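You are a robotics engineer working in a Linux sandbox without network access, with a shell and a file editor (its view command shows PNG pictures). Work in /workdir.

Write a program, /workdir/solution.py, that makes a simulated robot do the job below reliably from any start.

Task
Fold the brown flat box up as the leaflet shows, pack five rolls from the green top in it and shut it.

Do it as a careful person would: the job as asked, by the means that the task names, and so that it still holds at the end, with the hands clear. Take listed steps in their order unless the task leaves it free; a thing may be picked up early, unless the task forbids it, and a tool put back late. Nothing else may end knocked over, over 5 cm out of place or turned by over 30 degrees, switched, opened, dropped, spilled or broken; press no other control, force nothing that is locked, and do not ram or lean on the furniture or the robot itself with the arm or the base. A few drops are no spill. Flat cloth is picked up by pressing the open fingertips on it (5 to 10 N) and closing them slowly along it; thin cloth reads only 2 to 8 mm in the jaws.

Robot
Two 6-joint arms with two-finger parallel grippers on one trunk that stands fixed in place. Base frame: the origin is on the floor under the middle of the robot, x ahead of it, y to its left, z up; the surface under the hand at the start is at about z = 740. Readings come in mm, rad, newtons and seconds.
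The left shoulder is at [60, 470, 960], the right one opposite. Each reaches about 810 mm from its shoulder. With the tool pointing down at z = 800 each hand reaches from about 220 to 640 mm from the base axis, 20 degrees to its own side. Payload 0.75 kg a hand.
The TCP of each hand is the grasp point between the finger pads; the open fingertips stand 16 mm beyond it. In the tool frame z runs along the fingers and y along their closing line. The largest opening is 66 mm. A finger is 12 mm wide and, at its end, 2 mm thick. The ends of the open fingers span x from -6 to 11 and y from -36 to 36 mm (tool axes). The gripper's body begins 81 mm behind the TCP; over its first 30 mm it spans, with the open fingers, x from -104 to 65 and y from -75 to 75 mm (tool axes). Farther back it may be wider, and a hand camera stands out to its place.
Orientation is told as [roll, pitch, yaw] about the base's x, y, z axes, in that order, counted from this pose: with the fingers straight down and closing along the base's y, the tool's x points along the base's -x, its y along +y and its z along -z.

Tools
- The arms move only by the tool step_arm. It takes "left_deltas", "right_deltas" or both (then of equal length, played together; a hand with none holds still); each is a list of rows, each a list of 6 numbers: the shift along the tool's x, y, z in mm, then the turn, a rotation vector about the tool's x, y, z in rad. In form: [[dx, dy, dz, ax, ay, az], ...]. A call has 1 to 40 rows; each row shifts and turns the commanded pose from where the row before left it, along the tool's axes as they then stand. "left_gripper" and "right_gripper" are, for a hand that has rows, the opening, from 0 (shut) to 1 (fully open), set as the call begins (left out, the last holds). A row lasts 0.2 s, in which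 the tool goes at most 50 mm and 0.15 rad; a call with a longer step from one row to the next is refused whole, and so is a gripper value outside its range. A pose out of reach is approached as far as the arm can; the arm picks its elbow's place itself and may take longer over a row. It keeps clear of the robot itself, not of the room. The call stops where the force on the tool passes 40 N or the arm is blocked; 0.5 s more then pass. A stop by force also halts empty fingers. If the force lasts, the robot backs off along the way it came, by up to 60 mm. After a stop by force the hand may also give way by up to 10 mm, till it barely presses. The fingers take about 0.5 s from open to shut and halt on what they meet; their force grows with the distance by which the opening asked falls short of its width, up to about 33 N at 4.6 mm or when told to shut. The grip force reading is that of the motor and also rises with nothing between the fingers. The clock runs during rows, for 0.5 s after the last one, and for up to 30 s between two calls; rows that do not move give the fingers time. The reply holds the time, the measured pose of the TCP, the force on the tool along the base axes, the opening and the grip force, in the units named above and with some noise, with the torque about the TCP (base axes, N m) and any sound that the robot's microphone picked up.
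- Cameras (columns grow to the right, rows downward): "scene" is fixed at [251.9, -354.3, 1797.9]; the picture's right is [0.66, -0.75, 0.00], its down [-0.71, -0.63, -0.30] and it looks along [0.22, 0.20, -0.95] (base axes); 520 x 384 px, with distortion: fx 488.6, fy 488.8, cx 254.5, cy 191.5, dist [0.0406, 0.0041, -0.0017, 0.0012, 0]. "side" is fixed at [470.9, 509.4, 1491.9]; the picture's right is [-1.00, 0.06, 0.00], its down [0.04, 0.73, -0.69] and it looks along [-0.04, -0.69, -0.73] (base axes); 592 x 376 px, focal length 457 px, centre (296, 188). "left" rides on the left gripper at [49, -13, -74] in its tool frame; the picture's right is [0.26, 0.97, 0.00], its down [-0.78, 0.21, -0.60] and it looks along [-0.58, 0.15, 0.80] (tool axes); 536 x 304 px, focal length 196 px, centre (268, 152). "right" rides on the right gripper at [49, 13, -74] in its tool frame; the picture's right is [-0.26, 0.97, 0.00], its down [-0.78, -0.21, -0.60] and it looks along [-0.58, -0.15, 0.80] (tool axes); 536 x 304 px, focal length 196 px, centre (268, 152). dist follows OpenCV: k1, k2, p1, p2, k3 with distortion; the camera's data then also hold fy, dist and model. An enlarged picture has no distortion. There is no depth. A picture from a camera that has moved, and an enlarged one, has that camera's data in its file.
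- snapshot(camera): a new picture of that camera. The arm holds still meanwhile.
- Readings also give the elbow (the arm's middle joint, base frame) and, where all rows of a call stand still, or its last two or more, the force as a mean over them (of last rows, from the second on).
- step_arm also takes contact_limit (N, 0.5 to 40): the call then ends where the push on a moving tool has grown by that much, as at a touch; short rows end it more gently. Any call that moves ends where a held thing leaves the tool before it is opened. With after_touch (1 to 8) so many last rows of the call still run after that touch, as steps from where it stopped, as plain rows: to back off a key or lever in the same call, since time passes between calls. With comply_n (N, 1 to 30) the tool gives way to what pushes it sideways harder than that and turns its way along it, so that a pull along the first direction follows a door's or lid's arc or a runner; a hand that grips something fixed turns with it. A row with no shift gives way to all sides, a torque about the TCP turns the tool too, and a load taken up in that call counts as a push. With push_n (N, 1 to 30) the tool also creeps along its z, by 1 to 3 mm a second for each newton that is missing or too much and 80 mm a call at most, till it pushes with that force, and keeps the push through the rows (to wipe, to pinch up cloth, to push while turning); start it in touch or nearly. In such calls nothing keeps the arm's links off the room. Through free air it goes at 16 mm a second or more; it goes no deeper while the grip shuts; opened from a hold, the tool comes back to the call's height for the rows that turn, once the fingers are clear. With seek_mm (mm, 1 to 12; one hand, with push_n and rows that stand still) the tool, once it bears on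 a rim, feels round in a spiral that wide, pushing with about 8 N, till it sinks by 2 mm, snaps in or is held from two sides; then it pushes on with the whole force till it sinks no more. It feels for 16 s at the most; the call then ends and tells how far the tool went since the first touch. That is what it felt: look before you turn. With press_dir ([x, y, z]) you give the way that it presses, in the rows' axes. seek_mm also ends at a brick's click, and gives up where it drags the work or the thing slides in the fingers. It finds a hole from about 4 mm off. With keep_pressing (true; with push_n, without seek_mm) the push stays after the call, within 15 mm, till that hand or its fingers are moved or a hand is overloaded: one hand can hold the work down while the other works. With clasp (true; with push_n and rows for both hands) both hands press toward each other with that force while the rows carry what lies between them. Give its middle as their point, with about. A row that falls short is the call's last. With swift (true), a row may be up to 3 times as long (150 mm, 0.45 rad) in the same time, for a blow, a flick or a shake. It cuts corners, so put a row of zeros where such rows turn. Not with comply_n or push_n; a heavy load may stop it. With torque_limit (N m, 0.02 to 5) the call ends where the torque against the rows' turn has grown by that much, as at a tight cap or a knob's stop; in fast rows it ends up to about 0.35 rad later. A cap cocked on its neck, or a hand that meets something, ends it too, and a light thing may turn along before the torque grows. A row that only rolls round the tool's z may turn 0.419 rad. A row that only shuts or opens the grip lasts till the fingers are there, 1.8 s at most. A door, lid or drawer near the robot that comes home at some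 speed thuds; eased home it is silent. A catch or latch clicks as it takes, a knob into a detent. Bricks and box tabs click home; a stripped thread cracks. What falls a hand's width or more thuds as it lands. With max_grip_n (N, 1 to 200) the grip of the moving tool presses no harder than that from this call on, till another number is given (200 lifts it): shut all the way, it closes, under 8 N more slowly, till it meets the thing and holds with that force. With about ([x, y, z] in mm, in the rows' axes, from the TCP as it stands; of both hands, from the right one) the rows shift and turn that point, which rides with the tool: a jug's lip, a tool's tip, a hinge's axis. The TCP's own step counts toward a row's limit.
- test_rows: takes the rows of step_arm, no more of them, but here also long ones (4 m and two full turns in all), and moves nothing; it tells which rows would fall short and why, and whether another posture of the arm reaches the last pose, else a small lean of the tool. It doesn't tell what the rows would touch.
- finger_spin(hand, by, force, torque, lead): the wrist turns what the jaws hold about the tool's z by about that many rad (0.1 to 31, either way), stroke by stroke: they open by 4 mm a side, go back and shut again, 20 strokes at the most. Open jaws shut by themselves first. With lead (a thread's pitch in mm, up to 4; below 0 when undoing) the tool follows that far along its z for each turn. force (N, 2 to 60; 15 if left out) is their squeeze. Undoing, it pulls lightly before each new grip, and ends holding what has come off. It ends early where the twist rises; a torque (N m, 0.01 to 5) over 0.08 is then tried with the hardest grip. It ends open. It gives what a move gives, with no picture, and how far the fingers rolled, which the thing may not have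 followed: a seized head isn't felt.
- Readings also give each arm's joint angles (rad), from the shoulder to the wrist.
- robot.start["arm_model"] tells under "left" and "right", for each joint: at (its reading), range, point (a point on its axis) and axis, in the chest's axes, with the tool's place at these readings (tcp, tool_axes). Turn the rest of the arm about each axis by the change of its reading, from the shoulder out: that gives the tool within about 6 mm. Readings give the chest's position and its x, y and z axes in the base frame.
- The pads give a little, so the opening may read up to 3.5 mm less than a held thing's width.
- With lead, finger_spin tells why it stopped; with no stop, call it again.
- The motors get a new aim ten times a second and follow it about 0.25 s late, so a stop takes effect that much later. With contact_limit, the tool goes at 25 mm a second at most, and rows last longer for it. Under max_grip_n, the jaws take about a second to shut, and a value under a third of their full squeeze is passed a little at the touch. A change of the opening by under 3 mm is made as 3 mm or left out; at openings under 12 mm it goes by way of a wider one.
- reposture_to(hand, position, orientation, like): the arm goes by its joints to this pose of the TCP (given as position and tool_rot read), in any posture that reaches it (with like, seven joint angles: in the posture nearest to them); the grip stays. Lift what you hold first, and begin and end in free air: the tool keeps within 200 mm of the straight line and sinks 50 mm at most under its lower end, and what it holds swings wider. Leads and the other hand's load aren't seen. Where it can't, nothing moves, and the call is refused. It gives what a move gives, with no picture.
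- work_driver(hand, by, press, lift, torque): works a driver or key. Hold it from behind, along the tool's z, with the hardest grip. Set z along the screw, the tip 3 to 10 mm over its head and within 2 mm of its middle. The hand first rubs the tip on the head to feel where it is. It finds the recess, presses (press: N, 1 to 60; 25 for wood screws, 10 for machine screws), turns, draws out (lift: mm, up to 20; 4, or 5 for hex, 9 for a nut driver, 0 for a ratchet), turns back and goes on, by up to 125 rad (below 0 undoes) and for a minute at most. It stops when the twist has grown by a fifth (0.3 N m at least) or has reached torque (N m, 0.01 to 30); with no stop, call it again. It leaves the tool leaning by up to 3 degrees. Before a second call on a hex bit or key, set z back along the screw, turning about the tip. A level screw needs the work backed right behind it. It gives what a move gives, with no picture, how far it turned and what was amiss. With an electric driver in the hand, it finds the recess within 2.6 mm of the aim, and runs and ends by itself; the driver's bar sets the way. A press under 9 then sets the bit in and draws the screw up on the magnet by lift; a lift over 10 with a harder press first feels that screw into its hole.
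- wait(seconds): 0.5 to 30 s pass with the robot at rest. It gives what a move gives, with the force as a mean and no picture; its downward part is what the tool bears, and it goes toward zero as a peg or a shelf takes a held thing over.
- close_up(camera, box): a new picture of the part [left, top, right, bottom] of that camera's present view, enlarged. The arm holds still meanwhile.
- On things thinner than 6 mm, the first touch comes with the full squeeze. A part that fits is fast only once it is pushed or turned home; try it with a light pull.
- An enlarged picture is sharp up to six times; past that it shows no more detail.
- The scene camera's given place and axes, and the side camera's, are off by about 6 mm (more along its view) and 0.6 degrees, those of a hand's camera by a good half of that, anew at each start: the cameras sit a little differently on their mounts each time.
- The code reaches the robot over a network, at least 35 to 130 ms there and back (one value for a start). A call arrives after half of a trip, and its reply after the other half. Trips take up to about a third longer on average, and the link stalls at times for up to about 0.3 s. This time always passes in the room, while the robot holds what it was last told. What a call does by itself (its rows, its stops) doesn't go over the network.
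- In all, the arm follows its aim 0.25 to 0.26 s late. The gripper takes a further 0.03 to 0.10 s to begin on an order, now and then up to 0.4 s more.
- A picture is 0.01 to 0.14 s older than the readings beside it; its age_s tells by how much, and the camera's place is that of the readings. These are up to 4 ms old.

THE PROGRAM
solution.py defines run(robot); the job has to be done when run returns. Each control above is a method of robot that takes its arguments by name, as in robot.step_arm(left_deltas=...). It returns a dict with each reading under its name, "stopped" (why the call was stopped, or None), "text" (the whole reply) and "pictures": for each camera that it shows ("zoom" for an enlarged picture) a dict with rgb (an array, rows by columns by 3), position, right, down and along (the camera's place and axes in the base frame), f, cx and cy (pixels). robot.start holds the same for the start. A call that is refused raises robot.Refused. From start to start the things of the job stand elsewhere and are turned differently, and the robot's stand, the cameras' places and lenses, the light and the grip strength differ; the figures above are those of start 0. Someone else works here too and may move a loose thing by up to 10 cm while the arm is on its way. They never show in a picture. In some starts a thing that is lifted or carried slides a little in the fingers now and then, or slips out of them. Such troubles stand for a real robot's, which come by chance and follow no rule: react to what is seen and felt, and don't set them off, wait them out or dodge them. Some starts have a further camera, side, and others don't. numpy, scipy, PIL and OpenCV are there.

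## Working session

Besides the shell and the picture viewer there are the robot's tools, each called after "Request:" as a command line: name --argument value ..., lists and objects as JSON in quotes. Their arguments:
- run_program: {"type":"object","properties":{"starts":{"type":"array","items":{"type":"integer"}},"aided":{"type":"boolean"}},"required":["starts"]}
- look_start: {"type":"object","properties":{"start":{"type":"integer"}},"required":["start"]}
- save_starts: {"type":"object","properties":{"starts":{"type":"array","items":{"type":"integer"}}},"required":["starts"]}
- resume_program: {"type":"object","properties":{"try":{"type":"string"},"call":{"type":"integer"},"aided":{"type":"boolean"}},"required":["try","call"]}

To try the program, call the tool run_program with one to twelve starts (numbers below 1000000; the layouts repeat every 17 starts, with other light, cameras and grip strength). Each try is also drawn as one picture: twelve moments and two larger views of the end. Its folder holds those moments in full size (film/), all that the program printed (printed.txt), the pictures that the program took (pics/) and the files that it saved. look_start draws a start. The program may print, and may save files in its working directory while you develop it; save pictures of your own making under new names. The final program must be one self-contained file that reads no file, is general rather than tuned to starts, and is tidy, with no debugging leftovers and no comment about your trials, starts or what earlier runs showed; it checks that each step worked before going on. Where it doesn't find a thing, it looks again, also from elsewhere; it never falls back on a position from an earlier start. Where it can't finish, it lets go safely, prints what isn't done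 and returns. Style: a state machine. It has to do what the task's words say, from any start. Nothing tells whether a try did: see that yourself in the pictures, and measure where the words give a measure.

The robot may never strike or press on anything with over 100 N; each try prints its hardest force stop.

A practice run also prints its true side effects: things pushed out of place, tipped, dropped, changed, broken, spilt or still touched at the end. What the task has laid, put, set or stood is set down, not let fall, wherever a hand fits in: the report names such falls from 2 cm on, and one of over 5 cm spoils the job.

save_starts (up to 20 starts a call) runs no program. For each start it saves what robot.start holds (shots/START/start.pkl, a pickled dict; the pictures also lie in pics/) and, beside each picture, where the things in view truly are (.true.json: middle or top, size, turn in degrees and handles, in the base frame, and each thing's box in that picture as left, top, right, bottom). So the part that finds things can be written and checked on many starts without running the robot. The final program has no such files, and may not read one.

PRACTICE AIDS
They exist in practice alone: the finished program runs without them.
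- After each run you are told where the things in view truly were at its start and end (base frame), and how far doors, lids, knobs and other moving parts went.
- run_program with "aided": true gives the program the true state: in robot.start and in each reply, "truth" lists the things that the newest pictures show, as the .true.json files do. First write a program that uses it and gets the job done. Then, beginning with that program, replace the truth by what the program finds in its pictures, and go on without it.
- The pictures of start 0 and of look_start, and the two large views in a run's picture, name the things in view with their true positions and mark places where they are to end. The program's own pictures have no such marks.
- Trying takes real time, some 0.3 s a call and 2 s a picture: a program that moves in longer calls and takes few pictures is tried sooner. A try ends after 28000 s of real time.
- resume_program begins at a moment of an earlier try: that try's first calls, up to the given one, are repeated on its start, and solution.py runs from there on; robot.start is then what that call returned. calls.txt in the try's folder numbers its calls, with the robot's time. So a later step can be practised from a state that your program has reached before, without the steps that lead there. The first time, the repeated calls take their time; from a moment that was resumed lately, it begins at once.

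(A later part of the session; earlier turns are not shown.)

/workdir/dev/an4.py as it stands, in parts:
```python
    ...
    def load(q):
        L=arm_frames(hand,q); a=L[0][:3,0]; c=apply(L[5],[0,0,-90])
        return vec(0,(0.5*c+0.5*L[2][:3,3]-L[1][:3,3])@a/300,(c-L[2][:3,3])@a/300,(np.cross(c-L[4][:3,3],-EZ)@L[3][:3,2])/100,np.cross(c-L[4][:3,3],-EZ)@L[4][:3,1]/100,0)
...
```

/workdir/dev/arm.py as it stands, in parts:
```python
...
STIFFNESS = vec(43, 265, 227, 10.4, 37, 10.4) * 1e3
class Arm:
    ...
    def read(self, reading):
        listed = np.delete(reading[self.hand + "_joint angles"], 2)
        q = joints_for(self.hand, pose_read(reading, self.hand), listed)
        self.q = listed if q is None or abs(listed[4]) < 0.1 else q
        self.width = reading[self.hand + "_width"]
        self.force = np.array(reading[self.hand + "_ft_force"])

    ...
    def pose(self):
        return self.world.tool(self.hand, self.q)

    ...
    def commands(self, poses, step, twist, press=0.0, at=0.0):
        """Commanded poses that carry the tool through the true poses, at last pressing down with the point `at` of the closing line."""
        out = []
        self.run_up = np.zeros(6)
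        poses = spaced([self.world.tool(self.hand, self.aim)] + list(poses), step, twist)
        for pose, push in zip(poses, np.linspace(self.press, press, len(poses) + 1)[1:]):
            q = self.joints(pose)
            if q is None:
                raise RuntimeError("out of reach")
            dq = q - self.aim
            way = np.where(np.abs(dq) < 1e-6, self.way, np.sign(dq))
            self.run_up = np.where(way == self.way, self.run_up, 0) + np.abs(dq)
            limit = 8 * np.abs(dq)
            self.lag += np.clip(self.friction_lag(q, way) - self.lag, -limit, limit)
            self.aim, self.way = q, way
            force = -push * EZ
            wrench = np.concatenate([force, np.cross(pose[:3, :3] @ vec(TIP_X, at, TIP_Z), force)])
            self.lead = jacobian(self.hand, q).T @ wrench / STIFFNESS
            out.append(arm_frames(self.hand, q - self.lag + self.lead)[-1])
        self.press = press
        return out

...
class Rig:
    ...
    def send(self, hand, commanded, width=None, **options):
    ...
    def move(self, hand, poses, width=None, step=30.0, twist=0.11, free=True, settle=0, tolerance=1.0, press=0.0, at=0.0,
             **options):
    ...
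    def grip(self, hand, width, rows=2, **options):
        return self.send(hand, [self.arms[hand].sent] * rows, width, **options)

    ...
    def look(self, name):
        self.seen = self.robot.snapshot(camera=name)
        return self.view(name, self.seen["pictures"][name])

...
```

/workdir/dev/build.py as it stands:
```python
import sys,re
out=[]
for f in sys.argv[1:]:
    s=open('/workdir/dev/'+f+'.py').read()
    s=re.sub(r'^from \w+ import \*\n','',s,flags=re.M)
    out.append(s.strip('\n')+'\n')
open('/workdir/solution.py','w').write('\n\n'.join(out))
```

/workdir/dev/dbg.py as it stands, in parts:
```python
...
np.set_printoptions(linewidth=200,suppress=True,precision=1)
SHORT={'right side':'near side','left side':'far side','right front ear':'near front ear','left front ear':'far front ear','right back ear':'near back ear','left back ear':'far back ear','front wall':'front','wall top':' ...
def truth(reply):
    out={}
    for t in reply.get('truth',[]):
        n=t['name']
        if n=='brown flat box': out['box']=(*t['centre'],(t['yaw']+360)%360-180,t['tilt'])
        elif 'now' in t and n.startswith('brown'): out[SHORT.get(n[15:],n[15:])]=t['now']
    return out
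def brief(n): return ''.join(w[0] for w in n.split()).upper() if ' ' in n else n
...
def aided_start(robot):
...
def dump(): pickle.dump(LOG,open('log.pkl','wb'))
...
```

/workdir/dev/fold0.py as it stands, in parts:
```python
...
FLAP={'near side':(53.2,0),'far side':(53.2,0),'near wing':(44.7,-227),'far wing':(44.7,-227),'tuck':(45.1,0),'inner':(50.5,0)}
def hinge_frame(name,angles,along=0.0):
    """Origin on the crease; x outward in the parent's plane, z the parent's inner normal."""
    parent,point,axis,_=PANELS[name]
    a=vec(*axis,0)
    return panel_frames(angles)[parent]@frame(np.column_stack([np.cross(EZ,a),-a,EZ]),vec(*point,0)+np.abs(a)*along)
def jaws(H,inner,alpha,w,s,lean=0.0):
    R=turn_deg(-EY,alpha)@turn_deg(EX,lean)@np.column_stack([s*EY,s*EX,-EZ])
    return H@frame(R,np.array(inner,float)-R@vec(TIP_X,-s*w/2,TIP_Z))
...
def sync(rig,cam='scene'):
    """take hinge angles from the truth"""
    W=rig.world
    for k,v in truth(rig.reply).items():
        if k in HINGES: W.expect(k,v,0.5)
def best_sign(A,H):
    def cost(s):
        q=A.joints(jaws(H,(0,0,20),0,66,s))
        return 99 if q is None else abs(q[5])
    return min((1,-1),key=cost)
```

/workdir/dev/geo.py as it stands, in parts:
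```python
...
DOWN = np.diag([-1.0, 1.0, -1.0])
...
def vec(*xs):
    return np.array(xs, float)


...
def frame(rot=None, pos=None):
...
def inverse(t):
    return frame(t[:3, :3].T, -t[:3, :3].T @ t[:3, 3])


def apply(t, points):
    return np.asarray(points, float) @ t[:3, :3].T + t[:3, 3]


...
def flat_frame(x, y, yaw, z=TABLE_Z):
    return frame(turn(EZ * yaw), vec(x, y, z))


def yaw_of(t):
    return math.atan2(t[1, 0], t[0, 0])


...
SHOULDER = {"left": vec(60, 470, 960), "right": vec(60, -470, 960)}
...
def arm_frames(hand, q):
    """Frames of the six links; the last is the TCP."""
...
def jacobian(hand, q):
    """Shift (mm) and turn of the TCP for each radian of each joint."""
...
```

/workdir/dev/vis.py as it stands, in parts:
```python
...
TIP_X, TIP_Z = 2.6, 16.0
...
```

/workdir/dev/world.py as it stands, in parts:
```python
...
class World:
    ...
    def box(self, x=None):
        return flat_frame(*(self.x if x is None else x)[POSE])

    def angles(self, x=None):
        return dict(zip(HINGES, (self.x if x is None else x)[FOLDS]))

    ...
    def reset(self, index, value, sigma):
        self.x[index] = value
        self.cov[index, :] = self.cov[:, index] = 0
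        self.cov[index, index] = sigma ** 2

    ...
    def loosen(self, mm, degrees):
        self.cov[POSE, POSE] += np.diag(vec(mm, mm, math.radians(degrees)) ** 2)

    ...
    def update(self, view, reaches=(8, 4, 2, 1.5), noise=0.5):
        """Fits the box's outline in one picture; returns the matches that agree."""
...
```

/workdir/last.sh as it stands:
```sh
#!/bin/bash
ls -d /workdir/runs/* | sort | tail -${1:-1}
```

Request:
run_program --starts '[2]' --aided true

```text
start 2: the program ran to its end; ended at 219 s after 152 calls; force stops 1, the hardest at 40 N; side effects: none; picture: runs/011_start2/film.png
truly, at the start (base frame, mm): brown flat box middle [435.0, -249.0, 741.0], turned 179.0 degrees; roll middle [347.0, 76.0, 750.0], turned -33.0 degrees; brown flat box inside top [435.0, -250.0, 743.0], turned 179.0 degrees; roll middle [310.0, -24.0, 750.0], turned -65.0 degrees; roll middle [440.0, -20.0, 750.0], turned 10.0 degrees; roll middle [447.0, 82.0, 750.0], turned 29.0 degrees; roll middle [556.0, 22.0, 750.0], turned 82.0 degrees; brown flat box right side middle [302.0, -246.0, 741.0], turned to 0.0 degrees (shut 90.0, open 0.0); brown flat box front wall middle [437.0, -140.0, 741.0], turned to -0.0 degrees (shut 90.0, open 0.0); brown flat box back wall middle [433.0, -357.0, 741.0], turned to -0.0 degrees (shut 90.0, open 0.0); brown flat box right front ear middle [304.0, -139.0, 741.0], turned to -0.0 degrees (shut 90.0, open 0.0); brown flat box wall top middle [438.0, -111.0, 741.0], turned to -0.0 degrees (shut 90.0, open 0.0); brown flat box right back ear middle [300.0, -354.0, 741.0], turned to 0.0 degrees (shut 90.0, open 0.0); brown flat box inner wall middle [438.0, -81.0, 741.0], turned to -0.0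 degrees (shut 90.0, open 0.0); brown flat box left side middle [568.0, -251.0, 741.0], turned to 0.0 degrees (shut 90.0, open 0.0); brown flat box left front ear middle [570.0, -144.0, 741.0], turned to -0.0 degrees (shut 90.0, open 0.0)
truly, at the end (base frame, mm): brown flat box middle [454.0, -245.0, 741.0], turned -178.0 degrees; roll middle [347.0, 76.0, 750.0], turned -33.0 degrees; brown flat box inside top [454.0, -246.0, 743.0], turned -178.0 degrees; roll middle [310.0, -24.0, 750.0], turned -65.0 degrees; roll middle [442.0, -15.0, 750.0], turned 16.0 degrees; roll middle [447.0, 82.0, 750.0], turned 29.0 degrees; roll middle [556.0, 22.0, 750.0], turned 82.0 degrees; brown flat box left side middle [587.0, -240.0, 742.0], turned to 0.1 degrees (shut 90.0, open 0.0); brown flat box left front ear middle [583.0, -132.0, 742.0], turned to 0.2 degrees (shut 90.0, open 0.0); brown flat box left back ear middle [591.0, -347.0, 742.0], turned to 0.3 degrees (shut 90.0, open 0.0); brown flat box front wall middle [450.0, -136.0, 742.0], turned to 0.0 degrees (shut 90.0, open 0.0); brown flat box back wall middle [458.0, -353.0, 741.0], turned to -0.0 degrees (shut 90.0, open 0.0); box leaflet middle [791.0, -272.0, 873.0], turned -90.0 degrees; brown flat box wall top middle [449.0, -107.0, 742.0], turned to 0.2 degrees (shut 90.0, open 0.0); brown flat box inner wall middle [448.0, -77.0, 742.0], turned to 0.2 degrees (shut 90.0, open 0.0); brown flat box left lid wing middle [584.0, -455.0, 742.0], turned to 0.7 degrees (shut 90.0, open 0.0)
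truly, parts that move: brown flat box right side turns from 90 (shut) to 0 (open) degrees: 0 at the start, 0 to 133 on the way, 73.9 at the end; brown flat box front wall turns from 90 (shut) to 0 (open) degrees: -0 at the start, -0.4 to 0.4 on the way, 0 at the end; brown flat box back wall turns from 90 (shut) to 0 (open) degrees: -0 at the start, -1.8 to 0.3 on the way, -0 at the end; brown flat box right front ear turns from 90 (shut) to 0 (open) degrees: -0 at the start, -0.5 to -0 on the way, -0.4 at the end; brown flat box wall top turns from 90 (shut) to 0 (open) degrees: -0 at the start, -0.1 to 0.2 on the way, 0.2 at the end; brown flat box right back ear turns from 90 (shut) to 0 (open) degrees: 0 at the start, -0.4 to 0.1 on the way, -0.4 at the end; brown flat box inner wall turns from 90 (shut) to 0 (open) degrees: -0 at the start, -0 to 0.2 on the way, 0.2 at the end; brown flat box left side turns from 90 (shut) to 0 (open) degrees: 0 at the start, 0 to 1.3 on the way, 0.1 at the end
.......................................................................................
........................................................................................................................................................................................................
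........................................................................................................................................................................................................
........................................................................................................................................................................................................
........................................................................................................................................................................................................
........................................................................................................................................................................................................
........................................................................................................................................................................................................
........................................................................................................................................................................................................
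........................................................................................................................................................................................................
........................................................................................................................................................................................................
........................................................................................................................................................................................................
........................................................................................................................................................................................................
........................................................................................................................................................................................................
```

```bash
cd /workdir; grep -v '^\.\.\.' $(./last.sh)/printed.txt | tail -n +6 | cut -c1-150
```

```text
LEVER near side 6 12 8
18 hover: in[-6.2 -0.2  8.1] out[56.9  5.3] a-2.5 w63.1 g0.2 F[-2. -8.] th=0.0  435 -249 741 -1 0
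19 down: in[-7.   0.2 -0.2] out[56.1 -3. ] a-2.6 w63.1 g0.0 F[ 0. 15.] th=0.0  435 -249 741 -1 0
25 grip: in[-6.1  0.1 -0.4] out[53.5 -3. ] a-2.5 w59.7 g6.1 F[ 3. 17.] th=0.1  435 -249 741 -1 0
27 t15: in[-2.8  1.5 -0.2] out[40.6 11.1] a14.6 w44.8 g0.1 F[ 6. 10.] th=0.1  431 -248 741 -1 0
29 up: in[-6.8  1.  68.1] out[58.7 77.1] a7.8 w66.1 g0.1 F[-8. -4.] th=0.1  431 -249 741 -1 0
LEVER near side 6 12 8
36 hover: in[-6.9  1.   8.6] out[56.1  6.1] a-2.3 w63.1 g0.0 F[ 2. -8.] th=0.1  431 -249 741 -1 0
37 down: in[-7.9 -0.7  0.2] out[54.7 -2.9] a-2.8 w62.7 g0.1 F[ 4. 17.] th=0.1  431 -249 741 -1 0
43 grip: in[-6.3 -0.8 -0.1] out[53.6 -2.8] a-2.6 w60.0 g8.6 F[ 4. 17.] th=0.0  431 -248 741 -1 0
44 t15: in[-6.6  0.1 -0.3] out[50.4 14.7] a14.7 w58.9 g5.3 F[11. 18.] th=19.7  431 -248 741 -1 0
46 t30: in[-7.4  0.7 -0.5] out[42.8 27.4] a29.1 w57.4 g5.5 F[16. 23.] th=36.0  431 -248 741 0 0
49 t45: in[-8.6  1.1 -0.4] out[31.3 37.6] a43.7 w55.1 g9.1 F[18. 25.] th=52.1  433 -247 741 0 0
51 up: in[-8.9 -1.1 71.2] out[52.3 96.4] a22.3 w66.1 g0.0 F[-10.  -4.] th=22.5  435 -248 741 0 0
LEVER near side 6 12 8
58 hover: in[-6.  -0.4  8.2] out[52.9  8.1] a-0.1 w58.9 g0.0 F[-7. -9.] th=22.3  436 -248 741 0 0
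60 down: in[-5.7  0.1 -0.4] out[53.2 -0.3] a0.1 w58.9 g0.0 F[ 3. 18.] th=22.3  436 -248 741 0 0
65 grip: in[-3.7  0.1 -0.1] out[48.4 -0.2] a-0.1 w52.1 g8.5 F[-3. 19.] th=22.3  435 -248 741 0 0
68 t15: in[-4.4  0.8 -0.5] out[44.4 12.6] a15.0 w50.5 g9.4 F[13. 18.] th=39.5  435 -248 741 0 0
70 t30: in[-6.5  1.3 -0.2] out[35.8 23.7] a29.5 w48.6 g8.7 F[16. 21.] th=55.8  437 -247 741 1 0
73 t45: in[-9.2  1.6 -0.2] out[24.5 32.1] a43.8 w46.7 g7.8 F[20. 27.] th=71.5  440 -246 741 1 0
75 up: in[-9.2 -0.1 69.3] out[51.6 94.3] a22.4 w65.7 g0.1 F[-10.  -2.] th=34.2  444 -245 742 1 0
SQUEEZE near side 16.999313448593306 12
82 hover: in[-16.8   0.9   7.6] out[48.9 10. ] a2.1 w65.7 g0.0 F[-7. -7.] th=34.2  444 -245 742 1 0
83 down: in[-16.2   1.   -0.5] out[49.5  1.9] a2.1 w65.7 g0.0 F[-3. 22.] th=34.2  444 -245 741 1 0
84 a12 w60: in[-14.6   1.3  -0.3] out[42.6 11.9] a12.1 w58.5 g0.0 F[12. 20.] th=45.4  442 -245 741 1 0
86 a24 w54: in[-13.7   1.6  -0.4] out[34.  20.6] a23.7 w52.1 g0.1 F[17. 21.] th=64.1  443 -245 741 1 0
STOPPED stopped in row 2 (right hand): the force on the tool passed its limit at 40 N (the readings are from after the stop); the commanded pose is no
86 a34 w31: in[-10.8   2.4   0.2] out[23.5 15.5] a24.0 w37.6 g1.9 F[-11.   1.] th=64.7  454 -245 741 0 0
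STOPPED stopped in row 3 (right hand): the held thing left the tool; the commanded pose is now the measured one
88 a44 w25: in[-8.4  3.5 -0. ] out[12.  14.7] a35.8 w25.1 g0.1 F[-9.  5.] th=94.5  451 -244 741 1 0
89 a45 w17: in[-16.1   4.2  -0.6] out[-5.6  9.2] a42.8 w14.4 g0.2 F[22. 28.] th=113.9  458 -243 741 2 0
90 a45 w9: in[-17.9   4.5  -0.8] out[-13.    3.8] a43.1 w6.8 g0.0 F[10. 28.] th=122.9  459 -243 741 2 0
92 a45 w4: in[-17.7   5.2  -0.8] out[-15.2   1.5] a42.9 w3.4 g0.1 F[19. 29.] th=126.7  459 -244 741 2 0
92 a45 w4: in[-17.9   5.1  -0.7] out[-15.4   1.6] a42.9 w3.4 g0.0 F[18. 28.] th=126.6  459 -243 741 2 0
96 open: in[-33.4   0.   41. ] out[13.7 87.3] a44.5 w66.1 g0.2 F[-13.  -6.] th=70.8  461 -244 742 0 0
97 up: in[-35.7  -0.9  88.4] out[ 26.7 110.3] a19.3 w66.1 g0.0 F[-12.  -3.] th=70.8  461 -244 742 0 0
SQUEEZE near side 43.504294393507365 12
104 hover: in[-42.1   1.3   6.9] out[23.9  9.2] a2.1 w66.1 g0.1 F[-0. -8.] th=70.8  461 -244 742 0 0
105 down: in[-41.8   0.8  -0.5] out[23.6  1.6] a1.8 w65.4 g0.1 F[-0. 21.] th=70.7  461 -244 741 0 0
106 a12 w60: in[-40.8   1.   -0.3] out[16.9 11.2] a11.3 w58.9 g0.0 F[ 8. 18.] th=70.6  459 -244 741 0 0
107 a24 w54: in[-39.1   2.3  -0.8] out[ 8.7 19.9] a23.4 w52.1 g0.0 F[14. 20.] th=71.6  458 -244 741 0 0
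108 a34 w48: in[-38.9   2.5  -0.6] out[-0.8 24.3] a33.2 w45.6 g0.0 F[19. 24.] th=87.7  458 -244 741 0 0
109 a44 w42: in[-40.7   3.2  -0.8] out[-12.4  25.1] a42.5 w38.4 g0.0 F[21. 26.] th=102.9  460 -244 741 0 0
111 a45 w34: in[-41.1   4.3  -0.8] out[-19.   20.1] a43.4 w30.4 g0.0 F[21. 26.] th=110.6  463 -244 741 0 0
112 a45 w26: in[-41.7   4.8  -0.9] out[-25.3  14.9] a43.9 w22.8 g0.2 F[22. 27.] th=118.1  465 -244 741 0 0
113 a45 w18: in[-41.7   5.5  -0.9] out[-31.1   9.4] a43.8 w14.8 g0.0 F[22. 27.] th=124.9  467 -243 741 0 0
114 a45 w12: in[-42.5   5.6  -0.9] out[-35.1   6.2] a43.7 w10.3 g0.1 F[23. 28.] th=133.0  468 -243 741 1 0
118 open: in[-65.2   1.1  40. ] out[-18.   86.3] a44.4 w66.1 g0.1 F[-14.  -7.] th=74.6  481 -242 741 0 0
119 up: in[-63.8  -0.3  90.2] out[ -1.7 112.6] a19.9 w66.1 g0.0 F[-11.  -3.] th=74.6  481 -242 741 0 0
SQUEEZE near side 46.87241454970176 12
126 hover: in[-46.5   1.6   7.1] out[19.6  9.4] a1.9 w66.1 g0.1 F[-4. -7.] th=74.6  481 -242 741 0 0
128 down: in[-46.5   1.   -0.5] out[18.9  1.6] a1.8 w65.4 g0.1 F[ 2. 23.] th=74.5  481 -242 741 0 0
128 a12 w60: in[-45.5   1.4  -0.5] out[13.3 11.5] a11.5 w60.0 g0.0 F[ 7. 18.] th=74.5  480 -242 741 0 0
130 a24 w54: in[-43.7   2.3  -0.6] out[ 4.1 20. ] a23.3 w52.1 g0.0 F[13. 21.] th=74.4  479 -242 741 0 0
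131 a34 w48: in[-42.9   3.   -0.7] out[-5.  23.9] a32.9 w45.2 g0.0 F[18. 25.] th=74.4  478 -242 741 0 0
132 a44 w42: in[-42.9   3.5  -0.7] out[-14.3  25.6] a42.6 w38.8 g0.0 F[21. 27.] th=84.6  478 -242 741 0 0
133 a45 w34: in[-44.    5.5  -0.8] out[-21.8  20.6] a43.9 w30.8 g0.1 F[23. 28.] th=95.8  480 -241 741 0 0
134 a45 w26: in[-44.7   6.2  -1.1] out[-28.6  14.5] a44.1 w22.4 g0.0 F[22. 28.] th=106.0  481 -241 741 1 0
136 a45 w18: in[-45.1   6.8  -0.7] out[-34.5   9.5] a44.1 w14.8 g0.1 F[22. 28.] th=115.1  481 -241 741 1 0
137 a45 w12: in[-45.4   6.7  -1. ] out[-39.3   4.8] a43.8 w8.4 g0.0 F[20. 29.] th=121.8  481 -241 741 1 0
167 held: in[-45.4   6.7  -1. ] out[-39.3   4.8] a43.8 w8.4 g0.1 F[20. 29.] th=121.1  484 -240 741 1 0
169 open: in[-67.8   1.8  40.5] out[-20.7  86.9] a44.6 w66.1 g0.0 F[-14.  -6.] th=74.6  493 -238 741 0 0
171 up: in[-68.    0.1  90.1] out[ -5.8 112.5] a19.8 w66.1 g0.0 F[-12.  -2.] th=74.6  493 -238 741 0 0
LEVER far side 6 12 8
178 hover: in[-7.  -0.6  6.4] out[56.   3.3] a-2.8 w63.1 g0.1 F[-8.  3.] th=0.8 NS=75 493 -238 741 0 0
179 down: in[-2.2  0.5 -0.6] out[60.1 -2.3] a-1.6 w62.3 g0.0 F[12. 17.] th=0.0 NS=74 493 -238 741 0 0
181 grip: in[ 9.5 -1.7 -1.1] out[53.9 -2. ] a-1.1 w44.5 g0.5 F[17. 16.] th=0.0 NS=74 487 -240 741 0 0
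183 up: in[-7.1 -2.  73.2] out[58.6 73.1] a-0.1 w65.7 g0.0 F[-2. -6.] th=0.0 NS=74 483 -241 742 0 0
LEVER far side 6 12 8
189 hover: in[-4.9 -0.2  8.9] out[57.8  6.8] a-2.0 w62.7 g0.1 F[15. -5.] th=0.0 NS=74 483 -241 742 0 0
190 down: in[-5.2 -0.3 -0.1] out[56.4 -2.1] a-1.9 w61.6 g0.2 F[ 9. 20.] th=0.0 NS=74 484 -241 741 0 0
192 grip: in[ 6.3 -1.6 -1. ] out[52.6 -2. ] a-1.1 w46.4 g2.2 F[ 5. 17.] th=0.0 NS=74 481 -242 741 0 0
194 t15: in[-8.3 -3.2 -0.6] out[35.1 10.4] a14.2 w44.8 g0.1 F[16.  4.] th=0.1 NS=74 466 -245 741 0 0
196 t30: in[-10.3  -3.    0.1] out[28.4 21.9] a29.3 w44.5 g0.0 F[13.  3.] th=0.1 NS=74 465 -245 741 0 0
198 t45: in[-10.6  -1.6  -0.4] out[20.8 30.5] a44.5 w44.1 g0.0 F[-1. 18.] th=0.1 NS=74 465 -245 741 0 0
201 up: in[-7.6 -2.8 68.7] out[53.3 94.3] a22.8 w66.1 g0.0 F[-13.  -0.] th=0.7 NS=74 481 -247 852 2 37
LEVER far side 6 12 8
208 hover: in[-4.9 -0.4  8.6] out[58.2  6.3] a-2.1 w63.1 g0.0 F[21. -5.] th=1.3  457 -244 742 2 0
209 down: in[-6.4 -1.6 -2. ] out[55.9 -4.8] a-2.6 w62.3 g0.1 F[13. 19.] th=1.3  457 -244 741 2 0
215 grip: in[-5.6 -1.6 -2.1] out[54.4 -4.7] a-2.5 w60.0 g7.6 F[-3. 18.] th=1.3  458 -244 741 2 0
217 t15: in[-5.3 -1.8 -0.6] out[38.6 10.1] a13.7 w45.2 g0.0 F[12.  3.] th=0.0  456 -244 741 2 0
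219 up: in[-5.9  0.  71. ] out[59.2 79.9] a7.8 w65.7 g0.1 F[-18.   0.] th=0.1  454 -245 741 2 0
```

```bash
cd /workdir/dev; cat > k.py <<'EOF'
from geo import *
import pickle,sys,subprocess
np.set_printoptions(linewidth=200,suppress=True,precision=3)
L=[]
for d in sys.argv[1:]: L+=pickle.load(open(f'/workdir/runs/{d}/log.pkl','rb'))
L=[l for l in L if l['hand']=='right' and l['cmd'] is not None]
tau=np.array([-jacobian('right',l['q']).T@np.r_[l['F'],l['T']*1e3]/1e3 for l in L]); dq=np.array([l['cmd']-l['q'] for l in L])
for j in range(6):
    g=np.array([np.linalg.norm(apply(arm_frames('right',l['q'])[-1],vec(0,0,-90))[:2]-SHOULDER['right'][:2]) for l in L])/1e3
    A=np.c_[dq[:,j],np.ones(len(L)),g]; c=np.linalg.lstsq(A,tau[:,j],rcond=None)[0]
    print(j,c,'rms',np.std(A@c-tau[:,j]),'range',tau[:,j].min(),tau[:,j].max())
EOF
python3 k.py 011_start2
cat >> fold0.py <<'EOF'
h='right'
def relook(rig):
    W=rig.world; v=rig.look('right'); sync(rig); b=truth(rig.reply).get('box')
    if b:
        for i,(val,sg) in enumerate(((b[0],0.7),(b[1],0.7),(np.radians(b[3]),0.008))): W.reset(i,val,sg)
    else: W.loosen(5,1.5)
    return len(W.update(v,(6,4,2,1.5)))
def place(rig,name):
    return rig.world.box()@hinge_frame(name,rig.world.angles(),FLAP[name][1])
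def drag(rig,goal,P=6,v=-40):
    A=rig.arms[h]; W=rig.world; B=W.box()
    def T(B,z): return B@frame(DOWN,(TIP_X,v,z+TIP_Z))
    rig.move(h,T(B,70),66,max_grip_n=200); relook(rig); B=W.box()
    rig.move(h,T(B,10),step=20)
    rig.send(h,A.commands([T(B,2)],4,0.1)+A.commands([T(B,1)],0.5,0.1,P)+A.commands([T(goal,1)],15,0.05,P)+A.commands([T(goal,5)],2,0.1)+A.commands([T(goal,80)],30,0.1))
    relook(rig); print('dragged',W.x[:2],np.degrees(W.x[2]),'goal',goal[:2,3],np.degrees(yaw_of(goal)))
EOF
cat > e6.py <<'EOF'
from fold0 import *
def attempt(rig,name,tilt,P,N,d=8):
    A=rig.arms[h]; W=rig.world; L=FLAP[name][0]; w=L+d+3.5
    H=place(rig,name); s=best_sign(A,H)
    if np.linalg.norm(A.pose[:3,3]-H[:3,3])>90: rig.move(h,jaws(H,(-d,0,60),tilt,w,s),w,max_grip_n=200)
    rig.move(h,jaws(H,(-d,0,28),tilt,w,s),w,max_grip_n=200)
    relook(rig); H=place(rig,name)
    rig.move(h,jaws(H,(-d,0,8),tilt,w,s),step=12,settle=2,tolerance=0.8)
    def st():
        T=inverse(H)@A.pose; e=T[:3,1]*s; p=apply(T,[TIP_X,-s*A.width/2,TIP_Z])
        return f"x{p[0]:.1f} z{p[2]:.1f} a{np.degrees(np.arctan2(e[2],e[0])):.1f} w{A.width:.1f} g{rig.reply['right_grasp_force']:.0f} Fz{A.force[2]:.0f}"
    rig.send(h,A.commands([jaws(H,(-d,0,0.5),tilt,w,s)],4,0.1)+A.commands([jaws(H,(-d,0,0),tilt,w,s)],0.3,0.1,P,-s*w/4)); out=[st()]
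    if N>0: rig.grip(h,w-14,rows=1,max_grip_n=N)
    else: rig.grip(h,w-3.5+N,rows=2)
    out.append(st()); w1=A.width
    rig.move(h,jaws(H,(-d,0,0),4,w1,s),twist=0.03,step=5,press=P,at=-s*w1/2); out.append(st())
    th=truth(rig.reply).get(name)
    print(f"{brief(name):5s} t{tilt} P{P} N{N} -> {th}",' | '.join(out))
    rig.move(h,jaws(H,(-d,0,28),0,w1,s),step=8,free=False)
def run(robot):
  try:
    rig=aided_start(robot); W=rig.world
    for name in ('near side','far side','tuck'):
        drag(rig,flat_frame(425,-370,0))
        for tilt,P,N in ((-2.5,10,8),(-3.3,10,8),(-4.2,10,8),(-2.5,10,-2),(-3.3,10,-2),(-4.2,10,-2),(-3.3,6,-2),(-3.3,15,-2),(-3.3,15,-3),(-3.3,10,-1)):
            attempt(rig,name,tilt,P,N)
  finally:
    dump()
EOF
python3 build.py geo vis rob0 world arm dbg fold0 e6
```

```text
0 [157.672  -0.04    0.194] rms 0.5432389735495428 range -3.6676499999999983 1.2872500000000004
1 [110.523   1.398  -1.001] rms 2.481518302512886 range -4.296512779330786 13.587220449739057
2 [278.637  -5.756  17.894] rms 2.302737064362998 range -6.431760841636882 10.397760837778465
3 [38.444 -0.635  0.908] rms 0.2989099241610406 range -1.6965526073970245 0.653903544186459
4 [146.103   2.123  -6.868] rms 2.686936025485774 range -7.014767850386202 4.541963364046258
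5 [ 2.01   0.037 -0.091] rms 0.0599994508362946 range -0.23669498344553877 0.14750088815744747
```

Request:
run_program --starts '[2]' --aided true

```text
start 2: the program ran to its end; ended at 351 s after 295 calls; force stops 0; side effects: none; picture: runs/012_start2/film.png
truly, at the start (base frame, mm): brown flat box middle [435.0, -249.0, 741.0], turned 179.0 degrees; roll middle [347.0, 76.0, 750.0], turned -33.0 degrees; brown flat box inside top [435.0, -250.0, 743.0], turned 179.0 degrees; roll middle [310.0, -24.0, 750.0], turned -65.0 degrees; roll middle [440.0, -20.0, 750.0], turned 10.0 degrees; roll middle [447.0, 82.0, 750.0], turned 29.0 degrees; roll middle [556.0, 22.0, 750.0], turned 82.0 degrees; brown flat box right side middle [302.0, -246.0, 741.0], turned to 0.0 degrees (shut 90.0, open 0.0); brown flat box front wall middle [437.0, -140.0, 741.0], turned to -0.0 degrees (shut 90.0, open 0.0); brown flat box back wall middle [433.0, -357.0, 741.0], turned to -0.0 degrees (shut 90.0, open 0.0); brown flat box right front ear middle [304.0, -139.0, 741.0], turned to -0.0 degrees (shut 90.0, open 0.0); brown flat box wall top middle [438.0, -111.0, 741.0], turned to -0.0 degrees (shut 90.0, open 0.0); brown flat box right back ear middle [300.0, -354.0, 741.0], turned to 0.0 degrees (shut 90.0, open 0.0); brown flat box inner wall middle [438.0, -81.0, 741.0], turned to -0.0 degrees (shut 90.0, open 0.0); brown flat box left side middle [568.0, -251.0, 741.0], turned to 0.0 degrees (shut 90.0, open 0.0); brown flat box left front ear middle [570.0, -144.0, 741.0], turned to -0.0 degrees (shut 90.0, open 0.0)
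truly, at the end (base frame, mm): brown flat box middle [434.0, -296.0, 742.0], turned 174.0 degrees; roll middle [347.0, 76.0, 750.0], turned -33.0 degrees; brown flat box inside top [433.0, -298.0, 743.0], turned 174.0 degrees; roll middle [310.0, -24.0, 750.0], turned -65.0 degrees; roll middle [440.0, -20.0, 750.0], turned 10.0 degrees; roll middle [447.0, 82.0, 750.0], turned 29.0 degrees; roll middle [556.0, 22.0, 750.0], turned 82.0 degrees; brown flat box lid flap middle [399.0, -604.0, 742.0], turned to 1.1 degrees (shut 90.0, open 0.0); brown flat box lid middle [410.0, -506.0, 741.0], turned to 0.0 degrees (shut 90.0, open 0.0); brown flat box left lid wing middle [532.0, -523.0, 742.0], turned to 0.2 degrees (shut 90.0, open 0.0); brown flat box right lid wing middle [288.0, -496.0, 742.0], turned to 0.2 degrees (shut 90.0, open 0.0); brown flat box back wall middle [422.0, -404.0, 742.0], turned to -0.0 degrees (shut 90.0, open 0.0); brown flat box left back ear middle [554.0, -418.0, 742.0], turned to 0.1 degrees (shut 90.0, open 0.0); brown flat box right back ear middle [289.0, -388.0, 742.0], turned to 0.2 degrees (shut 90.0, open 0.0); hinge pin middle [389.0, 522.0, 759.0], turned -90.0 degrees; brown flat box left side middle [566.0, -311.0, 742.0], turned to 0.6 degrees (shut 90.0, open 0.0)
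truly, parts that move: brown flat box right side turns from 90 (shut) to 0 (open) degrees: 0 at the start, -0.1 to 8.4 on the way, 0.1 at the end; brown flat box front wall turns from 90 (shut) to 0 (open) degrees: -0 at the start, -0 to 0.1 on the way, -0 at the end; brown flat box back wall turns from 90 (shut) to 0 (open) degrees: -0 at the start, -0 to 0.1 on the way, -0 at the end; brown flat box right front ear turns from 90 (shut) to 0 (open) degrees: -0 at the start, -0 to -0 on the way, 0 at the end; brown flat box wall top turns from 90 (shut) to 0 (open) degrees: -0 at the start, -0 to -0 on the way, 0 at the end; brown flat box right back ear turns from 90 (shut) to 0 (open) degrees: 0 at the start, 0 to 0.2 on the way, 0.2 at the end; brown flat box inner wall turns from 90 (shut) to 0 (open) degrees: -0 at the start, -0 to -0 on the way, -0 at the end; brown flat box left side turns from 90 (shut) to 0 (open) degrees: 0 at the start, 0 to 0.9 on the way, 0.6 at the end
 z-2.5 a-2.5 w60.8 g6 Fz15 | x-6.8 z-1.5 a3.2 w51.3 g0 Fz-0
FS    t-3.3 P10 N8 -> 0.8 x-8.8 z-1.1 a-3.4 w63.8 g0 Fz14 | x-2.0 z-2.0 a-2.8 w54.3 g7 Fz12 | x-9.0 z-1.2 a3.3 w50.5 g0 Fz-2
FS    t-4.2 P10 N8 -> 0.2 x-4.6 z-0.7 a-3.5 w63.8 g0 Fz14 | x3.3 z-1.7 a-2.9 w52.8 g2 Fz10 | x-9.3 z-1.1 a3.4 w49.4 g0 Fz-0
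FS    t-2.5 P10 N-2 -> 0.7 x-8.6 z-1.6 a-2.6 w64.2 g0 Fz13 | x-6.7 z-1.7 a-2.5 w60.4 g6 Fz14 | x-9.5 z-0.8 a3.6 w58.9 g0 Fz-0
FS    t-3.3 P10 N-2 -> 0.7 x-8.3 z-0.8 a-3.4 w64.2 g0 Fz17 | x-4.4 z-1.5 a-2.8 w59.3 g0 Fz15 | x-9.6 z-0.7 a3.9 w58.9 g0 Fz-0
FS    t-4.2 P10 N-2 -> 0.7 x-4.9 z-0.3 a-3.5 w64.2 g0 Fz14 | x-1.0 z-0.4 a-3.3 w59.3 g0 Fz10 | x-8.7 z-0.6 a4.0 w58.5 g0 Fz0
FS    t-3.3 P6 N-2 -> 0.7 x-6.7 z-0.1 a-3.0 w65.0 g0 Fz7 | x-3.1 z-0.7 a-2.9 w58.9 g0 Fz6 | x-8.3 z-0.3 a4.0 w58.5 g0 Fz-2
FS    t-3.3 P15 N-2 -> 0.7 x-7.3 z-0.6 a-3.1 w63.5 g0 Fz20 | x-3.3 z-1.0 a-2.8 w59.3 g0 Fz18 | x-9.8 z-0.7 a3.9 w59.3 g0 Fz1
FS    t-3.3 P15 N-3 -> 0.7 x-7.7 z-0.9 a-2.9 w63.8 g0 Fz20 | x-4.6 z-1.2 a-2.7 w59.3 g4 Fz17 | x-9.0 z-0.6 a4.0 w57.8 g0 Fz2
FS    t-3.3 P10 N-1 -> 0.7 x-7.7 z-0.1 a-3.1 w64.6 g0 Fz13 | x-4.2 z-0.5 a-2.9 w60.4 g0 Fz12 | x-10.2 z-0.2 a4.0 w60.4 g0 Fz-1
dragged [ 414.  -365.6] 1.4000098945078403 goal [ 425. -370.] 0.0
tuck  t-2.5 P10 N8 -> None x-7.0 z-0.8 a-2.3 w56.6 g1 Fz13 | x-6.4 z-1.1 a-2.3 w54.0 g8 Fz16 | x-9.5 z-0.5 a3.2 w51.3 g5 Fz2
tuck  t-3.3 P10 N8 -> None x-9.6 z0.2 a-3.4 w56.6 g0 Fz12 | x-2.5 z-0.6 a-3.0 w48.6 g7 Fz11 | x-9.5 z-0.2 a3.0 w46.4 g5 Fz3
tuck  t-4.2 P10 N8 -> None x-8.3 z0.7 a-4.1 w55.9 g0 Fz17 | x2.0 z-0.6 a-3.3 w44.5 g6 Fz15 | x-9.8 z-0.1 a3.2 w43.7 g4 Fz4
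tuck  t-2.5 P10 N-2 -> None x-7.9 z-0.6 a-2.5 w57.0 g1 Fz15 | x-6.7 z-0.7 a-2.4 w54.0 g9 Fz13 | x-9.6 z-0.1 a2.8 w52.1 g4 Fz2
tuck  t-3.3 P10 N-2 -> None x-9.1 z0.1 a-3.7 w56.6 g0 Fz13 | x-4.3 z-0.5 a-3.2 w51.3 g0 Fz13 | x-8.9 z-0.3 a3.0 w50.9 g0 Fz2
tuck  t-4.2 P10 N-2 -> None x-7.3 z0.5 a-3.9 w55.9 g0 Fz14 | x-2.8 z-0.1 a-3.7 w50.9 g0 Fz14 | x-10.4 z-0.2 a2.9 w50.5 g0 Fz2
tuck  t-3.3 P6 N-2 -> None x-6.7 z0.5 a-3.5 w56.6 g0 Fz12 | x-2.8 z0.0 a-3.3 w51.7 g0 Fz10 | x-10.6 z0.2 a3.0 w51.3 g0 Fz-1
tuck  t-3.3 P15 N-2 -> None x-7.0 z-0.3 a-2.8 w55.9 g0 Fz22 | x-4.9 z-0.5 a-2.7 w52.8 g6 Fz22 | x-7.7 z0.1 a3.2 w52.4 g5 Fz7
tuck  t-3.3 P15 N-3 -> None x-10.9 z2.3 a-3.5 w55.9 g0 Fz28 | x-5.2 z1.5 a-2.9 w49.8 g0 Fz26 | x-8.6 z-0.1 a3.3 w49.4 g0 Fz7
tuck  t-3.3 P10 N-1 -> None x-9.6 z2.5 a-3.6 w56.2 g0 Fz19 | x-5.6 z2.3 a-3.3 w51.7 g0 Fz17 | x-10.3 z-0.1 a2.9 w52.1 g0 Fz2
```

```bash
cd /workdir; sed -n 6,19p $(./last.sh)/printed.txt | cut -c1-150; cd dev; python3 - <<'EOF'
from geo import *
import pickle
np.set_printoptions(linewidth=200,suppress=True,precision=2)
L=pickle.load(open('/workdir/runs/012_start2/log.pkl','rb'))
L=[l for l in L if l['hand']=='right' and l['cmd'] is not None]
for l in L[8:24]+L[85:104]:
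    J=jacobian('right',l['q'])
    tau=-J.T@np.r_[l['F'],l['T']*1e3]/1e3
    print(f"{l['t']:.0f} P{l['press']:.0f}",'q',l['q'][[1,2,4]],'cmd-q',(l['cmd']-l['q'])*1e3,'tau',tau,l['way'].astype(int))
EOF
```

```text
dragged [ 431.9 -315.7] -0.987729170998128 goal [ 425. -370.] 0.0
NS    t-2.5 P10 N8 -> 7.9 x-9.0 z-0.7 a-2.3 w65.7 g0 Fz16 | x-8.0 z-0.5 a-2.5 w61.9 g6 Fz17 | x-7.8 z-0.6 a4.1 w61.9 g5 Fz13
NS    t-3.3 P10 N8 -> 8.4 x-9.9 z0.3 a-3.5 w65.0 g0 Fz20 | x-3.3 z-0.7 a-2.8 w57.8 g7 Fz23 | x-3.5 z-0.9 a4.8 w57.4 g6 Fz23
NS    t-4.2 P10 N8 -> 0.1 x-8.5 z1.3 a-4.4 w65.0 g1 Fz21 | x3.2 z-0.5 a-3.2 w53.2 g8 Fz33 | x-0.3 z-0.6 a5.0 w49.8 g0 Fz18
NS    t-2.5 P10 N-2 -> 8.0 x-8.0 z-0.6 a-2.5 w64.6 g0 Fz14 | x-6.6 z-0.6 a-2.5 w61.2 g5 Fz14 | x-6.4 z-0.8 a4.3 w60.8 g4 Fz12
NS    t-3.3 P10 N-2 -> 0.0 x-8.2 z-0.1 a-3.2 w64.6 g0 Fz18 | x-4.1 z-0.7 a-2.7 w60.4 g2 Fz18 | x-4.4 z-0.7 a4.6 w59.3 g0 Fz17
NS    t-4.2 P10 N-2 -> 0.1 x-6.6 z1.0 a-4.1 w64.2 g0 Fz26 | x-2.0 z0.1 a-3.7 w59.7 g0 Fz25 | x-1.7 z-0.9 a5.1 w58.1 g0 Fz18
NS    t-3.3 P6 N-2 -> 0.1 x-8.2 z0.2 a-3.4 w64.2 g0 Fz13 | x-4.5 z-0.2 a-3.0 w60.0 g2 Fz14 | x-4.1 z-0.6 a4.4 w58.5 g0 Fz13
NS    t-3.3 P15 N-2 -> 0.1 x-6.7 z-0.3 a-2.8 w63.8 g0 Fz16 | x-4.1 z-0.7 a-2.7 w59.3 g1 Fz21 | x-4.0 z-0.7 a4.6 w58.5 g0 Fz20
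NS    t-3.3 P15 N-3 -> 0.1 x-8.7 z0.3 a-3.4 w64.2 g0 Fz17 | x-3.3 z-0.6 a-2.8 w58.5 g1 Fz21 | x-3.6 z-0.7 a4.8 w57.8 g0 Fz20
NS    t-3.3 P10 N-1 -> 0.1 x-8.8 z0.4 a-3.2 w63.8 g0 Fz14 | x-5.6 z-0.2 a-3.0 w60.4 g1 Fz20 | x-4.9 z-0.6 a4.1 w59.7 g0 Fz17
dragged [ 430.9 -342.2] -0.5177193591854012 goal [ 425. -370.] 0.0
FS    t-2.5 P10 N8 -> 0.9 x-10.5 z-2.4 a-2.6 w65.4 g0 Fz15 | x-7.5 z-2.5 a-2.5 w60.8 g6 Fz15 | x-6.8 z-1.5 a3.2 w51.3 g0 Fz-0
FS    t-3.3 P10 N8 -> 0.8 x-8.8 z-1.1 a-3.4 w63.8 g0 Fz14 | x-2.0 z-2.0 a-2.8 w54.3 g7 Fz12 | x-9.0 z-1.2 a3.3 w50.5 g0 Fz-2
27 P0 q [0.27 2.4  0.4 ] cmd-q [ 1.04 18.79  5.09 -0.3  -0.44 -1.28] tau [ 0.02  2.12  2.45 -0.02  0.58 -0.04] [ 1  1  1 -1 -1  1]
28 P0 q [0.28 2.39 0.4 ] cmd-q [-4.07 15.23 -7.19  5.53  4.86 -5.58] tau [-0.05 -0.62 -3.51  0.03 -1.46  0.06] [-1  1 -1  1  1  1]
29 P0 q [0.28 2.39 0.4 ] cmd-q [ -3.05 -12.05  -5.19   4.61   2.87  -2.28] tau [-0.44 -2.11 -1.21 -0.09 -0.06  0.03] [-1 -1 -1  1  1  1]
30 P10 q [0.3  2.39 0.38] cmd-q [ 1.81 24.88  2.36 -4.87  1.5   9.31] tau [ 0.06  3.91  0.1   0.32 -0.66  0.11] [-1  1 -1 -1 -1  1]
36 P10 q [0.31 2.39 0.38] cmd-q [-0.93 23.74  5.44  8.57 -0.72 -3.62] tau [ 0.27  4.07  0.29  0.12 -0.55 -0.04] [-1  1 -1 -1 -1  1]
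37 P10 q [0.33 2.31 0.52] cmd-q [ -1.02  27.07  -2.5    7.78  12.3  -10.09] tau [ 0.39  3.15 -0.7   0.39 -0.72  0.04] [-1  1 -1  1  1 -1]
38 P0 q [0.22 2.36 0.53] cmd-q [  1.42 -15.72   8.06   0.21   6.96  -3.34] tau [ 0.11 -0.4   3.16 -0.02  2.09 -0.02] [ 1 -1  1 -1  1  1]
40 P0 q [0.2  2.4  0.46] cmd-q [  0.45 -13.95   7.7   -5.11  -3.61   4.95] tau [-0.24  0.1   3.41  0.1   1.54  0.09] [ 1 -1  1 -1 -1  1]
41 P0 q [0.27 2.41 0.39] cmd-q [-0.78 18.66  5.41 -7.8  -5.6   6.96] tau [ 0.02  1.9   2.49 -0.05  0.64 -0.06] [ 1  1  1 -1 -1  1]
42 P0 q [0.27 2.41 0.38] cmd-q [-1.35 16.3  -9.35  0.29  1.3  -0.21] tau [-0.35 -0.02 -2.75 -0.21 -1.6  -0.06] [-1  1 -1 -1 -1  1]
42 P0 q [0.27 2.4  0.38] cmd-q [ -1.13 -11.58  -6.51   4.45   5.9   -0.6 ] tau [-0.11 -2.14 -1.62  0.08 -0.33  0.11] [-1 -1 -1  1  1  1]
44 P10 q [0.3  2.4  0.36] cmd-q [ 1.16 27.77  1.95  5.27  3.28  4.04] tau [ 0.21  4.24 -0.26 -0.06 -1.31  0.02] [-1  1 -1 -1 -1  1]
49 P10 q [0.3  2.4  0.37] cmd-q [-1.05 26.58  2.19 -9.76 -6.88 14.12] tau [-0.25  4.65 -0.77 -0.02 -1.51  0.05] [-1  1 -1 -1 -1  1]
51 P10 q [0.33 2.31 0.54] cmd-q [ -8.8   27.8   -3.47   2.94   0.11 -11.52] tau [-0.59  4.13 -3.48  0.06 -2.64 -0.02] [-1  1 -1  1  1 -1]
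53 P0 q [0.22 2.35 0.53] cmd-q [  2.01 -17.32   7.17  -5.43   8.41   5.42] tau [ 0.1  -0.37  3.11 -0.02  1.92 -0.04] [ 1 -1  1 -1  1  1]
54 P0 q [0.2  2.41 0.44] cmd-q [  2.54 -17.73   8.79  -3.38  -1.04   6.28] tau [ 0.08 -0.21  3.13  0.    1.46 -0.06] [ 1 -1  1 -1 -1  1]
126 P10 q [0.33 2.31 0.52] cmd-q [ -6.37  27.93  -9.48   7.48  15.06 -16.39] tau [ 0.09  3.33 -2.19  0.28 -1.71  0.03] [-1  1 -1  1  1 -1]
128 P0 q [0.22 2.35 0.54] cmd-q [  1.19 -19.3    8.77  -5.5    4.55   6.36] tau [ 0.4  -0.35  3.1   0.06  1.77 -0.03] [ 1 -1  1 -1  1  1]
132 P0 q [0.35 1.93 0.83] cmd-q [ -2.06  12.35 -17.83 -10.48  14.01  17.44] tau [-0.04 -1.09 -4.58  0.14 -2.28  0.09] [-1  1 -1 -1  1  1]
133 P0 q [0.5  1.94 0.67] cmd-q [ -4.6    7.85   7.69 -13.55  -0.85   8.17] tau [-0.13  1.99  2.42  0.08  0.65  0.1 ] [-1  1  1 -1 -1 -1]
136 P0 q [0.27 2.   0.82] cmd-q [ -3.57 -23.79 -10.79 -11.23  11.4    5.19] tau [ 0.24 -2.93 -2.56  0.05 -0.3  -0.03] [-1 -1 -1 -1  1 -1]
140 P0 q [0.75 1.23 1.17] cmd-q [  2.81   9.48 -14.25  -9.26   8.92   1.53] tau [ 0.1  -2.3  -5.5   0.23 -3.3   0.04] [ 1  1 -1 -1  1 -1]
141 P0 q [0.81 1.25 1.1 ] cmd-q [ 0.98  5.56  3.14 -7.47 -5.56  8.  ] tau [-0.23  0.19 -1.61 -0.03 -1.38 -0.01] [ 1  1  1  1 -1 -1]
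142 P0 q [0.83 1.26 1.05] cmd-q [ 0.66 11.9   0.93 -9.97  2.1   6.08] tau [ 0.88  2.62  2.31  0.16  0.62 -0.03] [ 1  1  1 -1 -1 -1]
143 P0 q [0.84 1.25 1.06] cmd-q [ -0.9    6.5   -8.17 -10.73   3.7    4.09] tau [ 0.37 -1.84 -5.27  0.09 -3.35 -0.03] [ 1  1 -1 -1  1 -1]
144 P0 q [0.83 1.26 1.06] cmd-q [ -2.75 -33.55   7.09  -9.54  -2.69   3.47] tau [-0.03  0.63  5.06 -0.03  3.59  0.03] [-1 -1  1 -1 -1 -1]
145 P10 q [0.85 1.27 1.03] cmd-q [ -4.25  28.75   7.26 -10.32   1.2    2.33] tau [ 0.07  6.99  1.79  0.04 -0.91 -0.01] [-1  1 -1  1 -1 -1]
150 P10 q [0.85 1.26 1.03] cmd-q [-4.56 26.96 10.93 -7.75 -0.23  0.65] tau [ 0.09  7.99  4.22 -0.14  0.05 -0.01] [-1  1 -1  1 -1 -1]
152 P10 q [0.77 1.42 0.86] cmd-q [  1.31 -22.22  14.74 -11.72  -9.1    8.72] tau [ 0.32  2.28  4.75  0.02  2.38 -0.03] [ 1 -1  1 -1 -1  1]
153 P0 q [0.75 1.32 1.02] cmd-q [ -3.41 -31.72 -11.28  -5.77   8.69   1.21] tau [-0.5  -3.89 -2.57 -0.06 -0.3   0.03] [-1 -1 -1  1  1 -1]
154 P0 q [0.81 1.22 1.13] cmd-q [-3.55  5.97 -3.5  -5.01 -0.7   2.7 ] tau [-0.58 -1.86 -5.27 -0.01 -3.35  0.04] [-1  1 -1  1  1 -1]
155 P0 q [0.83 1.27 1.06] cmd-q [-2.9   7.39  7.7  -7.85 -0.6   8.24] tau [-0.32  2.11  2.17 -0.06  0.68  0.05] [ 1  1  1  1 -1  1]
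156 P0 q [0.83 1.27 1.06] cmd-q [ -2.62   4.35   7.9  -10.71  -1.31   7.83] tau [-0.44  1.23  0.38 -0.04 -0.33  0.05] [ 1  1  1 -1 -1  1]
157 P0 q [0.83 1.27 1.06] cmd-q [ -2.92 -39.16   7.16 -14.1   -2.54   6.28] tau [-0.81 -1.36  1.16 -0.37  1.63 -0.03] [ 1 -1  1 -1 -1  1]
158 P10 q [0.84 1.28 1.04] cmd-q [ -3.23  27.4   12.18 -11.9   -3.52   0.15] tau [-0.55  8.7   5.98 -0.05  1.3   0.04] [ 1  1 -1  1 -1 -1]
```

```bash
cd /workdir/dev; python3 - <<'EOF'
s=open('arm.py').read()
s=s.replace('''            self.lead = jacobian(self.hand, q).T @ wrench / STIFFNESS
''','''            self.lead = jacobian(self.hand, q).T @ wrench / STIFFNESS
            self.lead[1] *= np.interp(self.lag[1], (-0.01, 0.02), (1.0, 1.35))
''')
open('arm.py','w').write(s)
s=open('dbg.py').read()
s=s.replace("'lid':'lid',","'lid':'lid','lid flap':'tuck',")
open('dbg.py','w').write(s)
s=open('fold0.py').read()
s=s.replace("def drag(rig,goal,P=6,v=-40):","def drag(rig,goal,P=10,v=-40):")
open('fold0.py','w').write(s)
s=open('e6.py').read()
s=s.replace("((-2.5,10,8),(-3.3,10,8),(-4.2,10,8),(-2.5,10,-2),(-3.3,10,-2),(-4.2,10,-2),(-3.3,6,-2),(-3.3,15,-2),(-3.3,15,-3),(-3.3,10,-1))","((-2.7,10,4),(-2.7,10,6),(-2.7,10,8),(-2.7,14,4),(-2.7,14,6),(-2.7,14,8),(-2.2,14,6),(-1.7,14,6))")
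s=s.replace("('near side','far side','tuck')","('far side','near side','tuck','inner','far wing')")
open('e6.py','w').write(s)
EOF
python3 build.py geo vis rob0 world arm dbg fold0 e6
```

```text
(no output)
```

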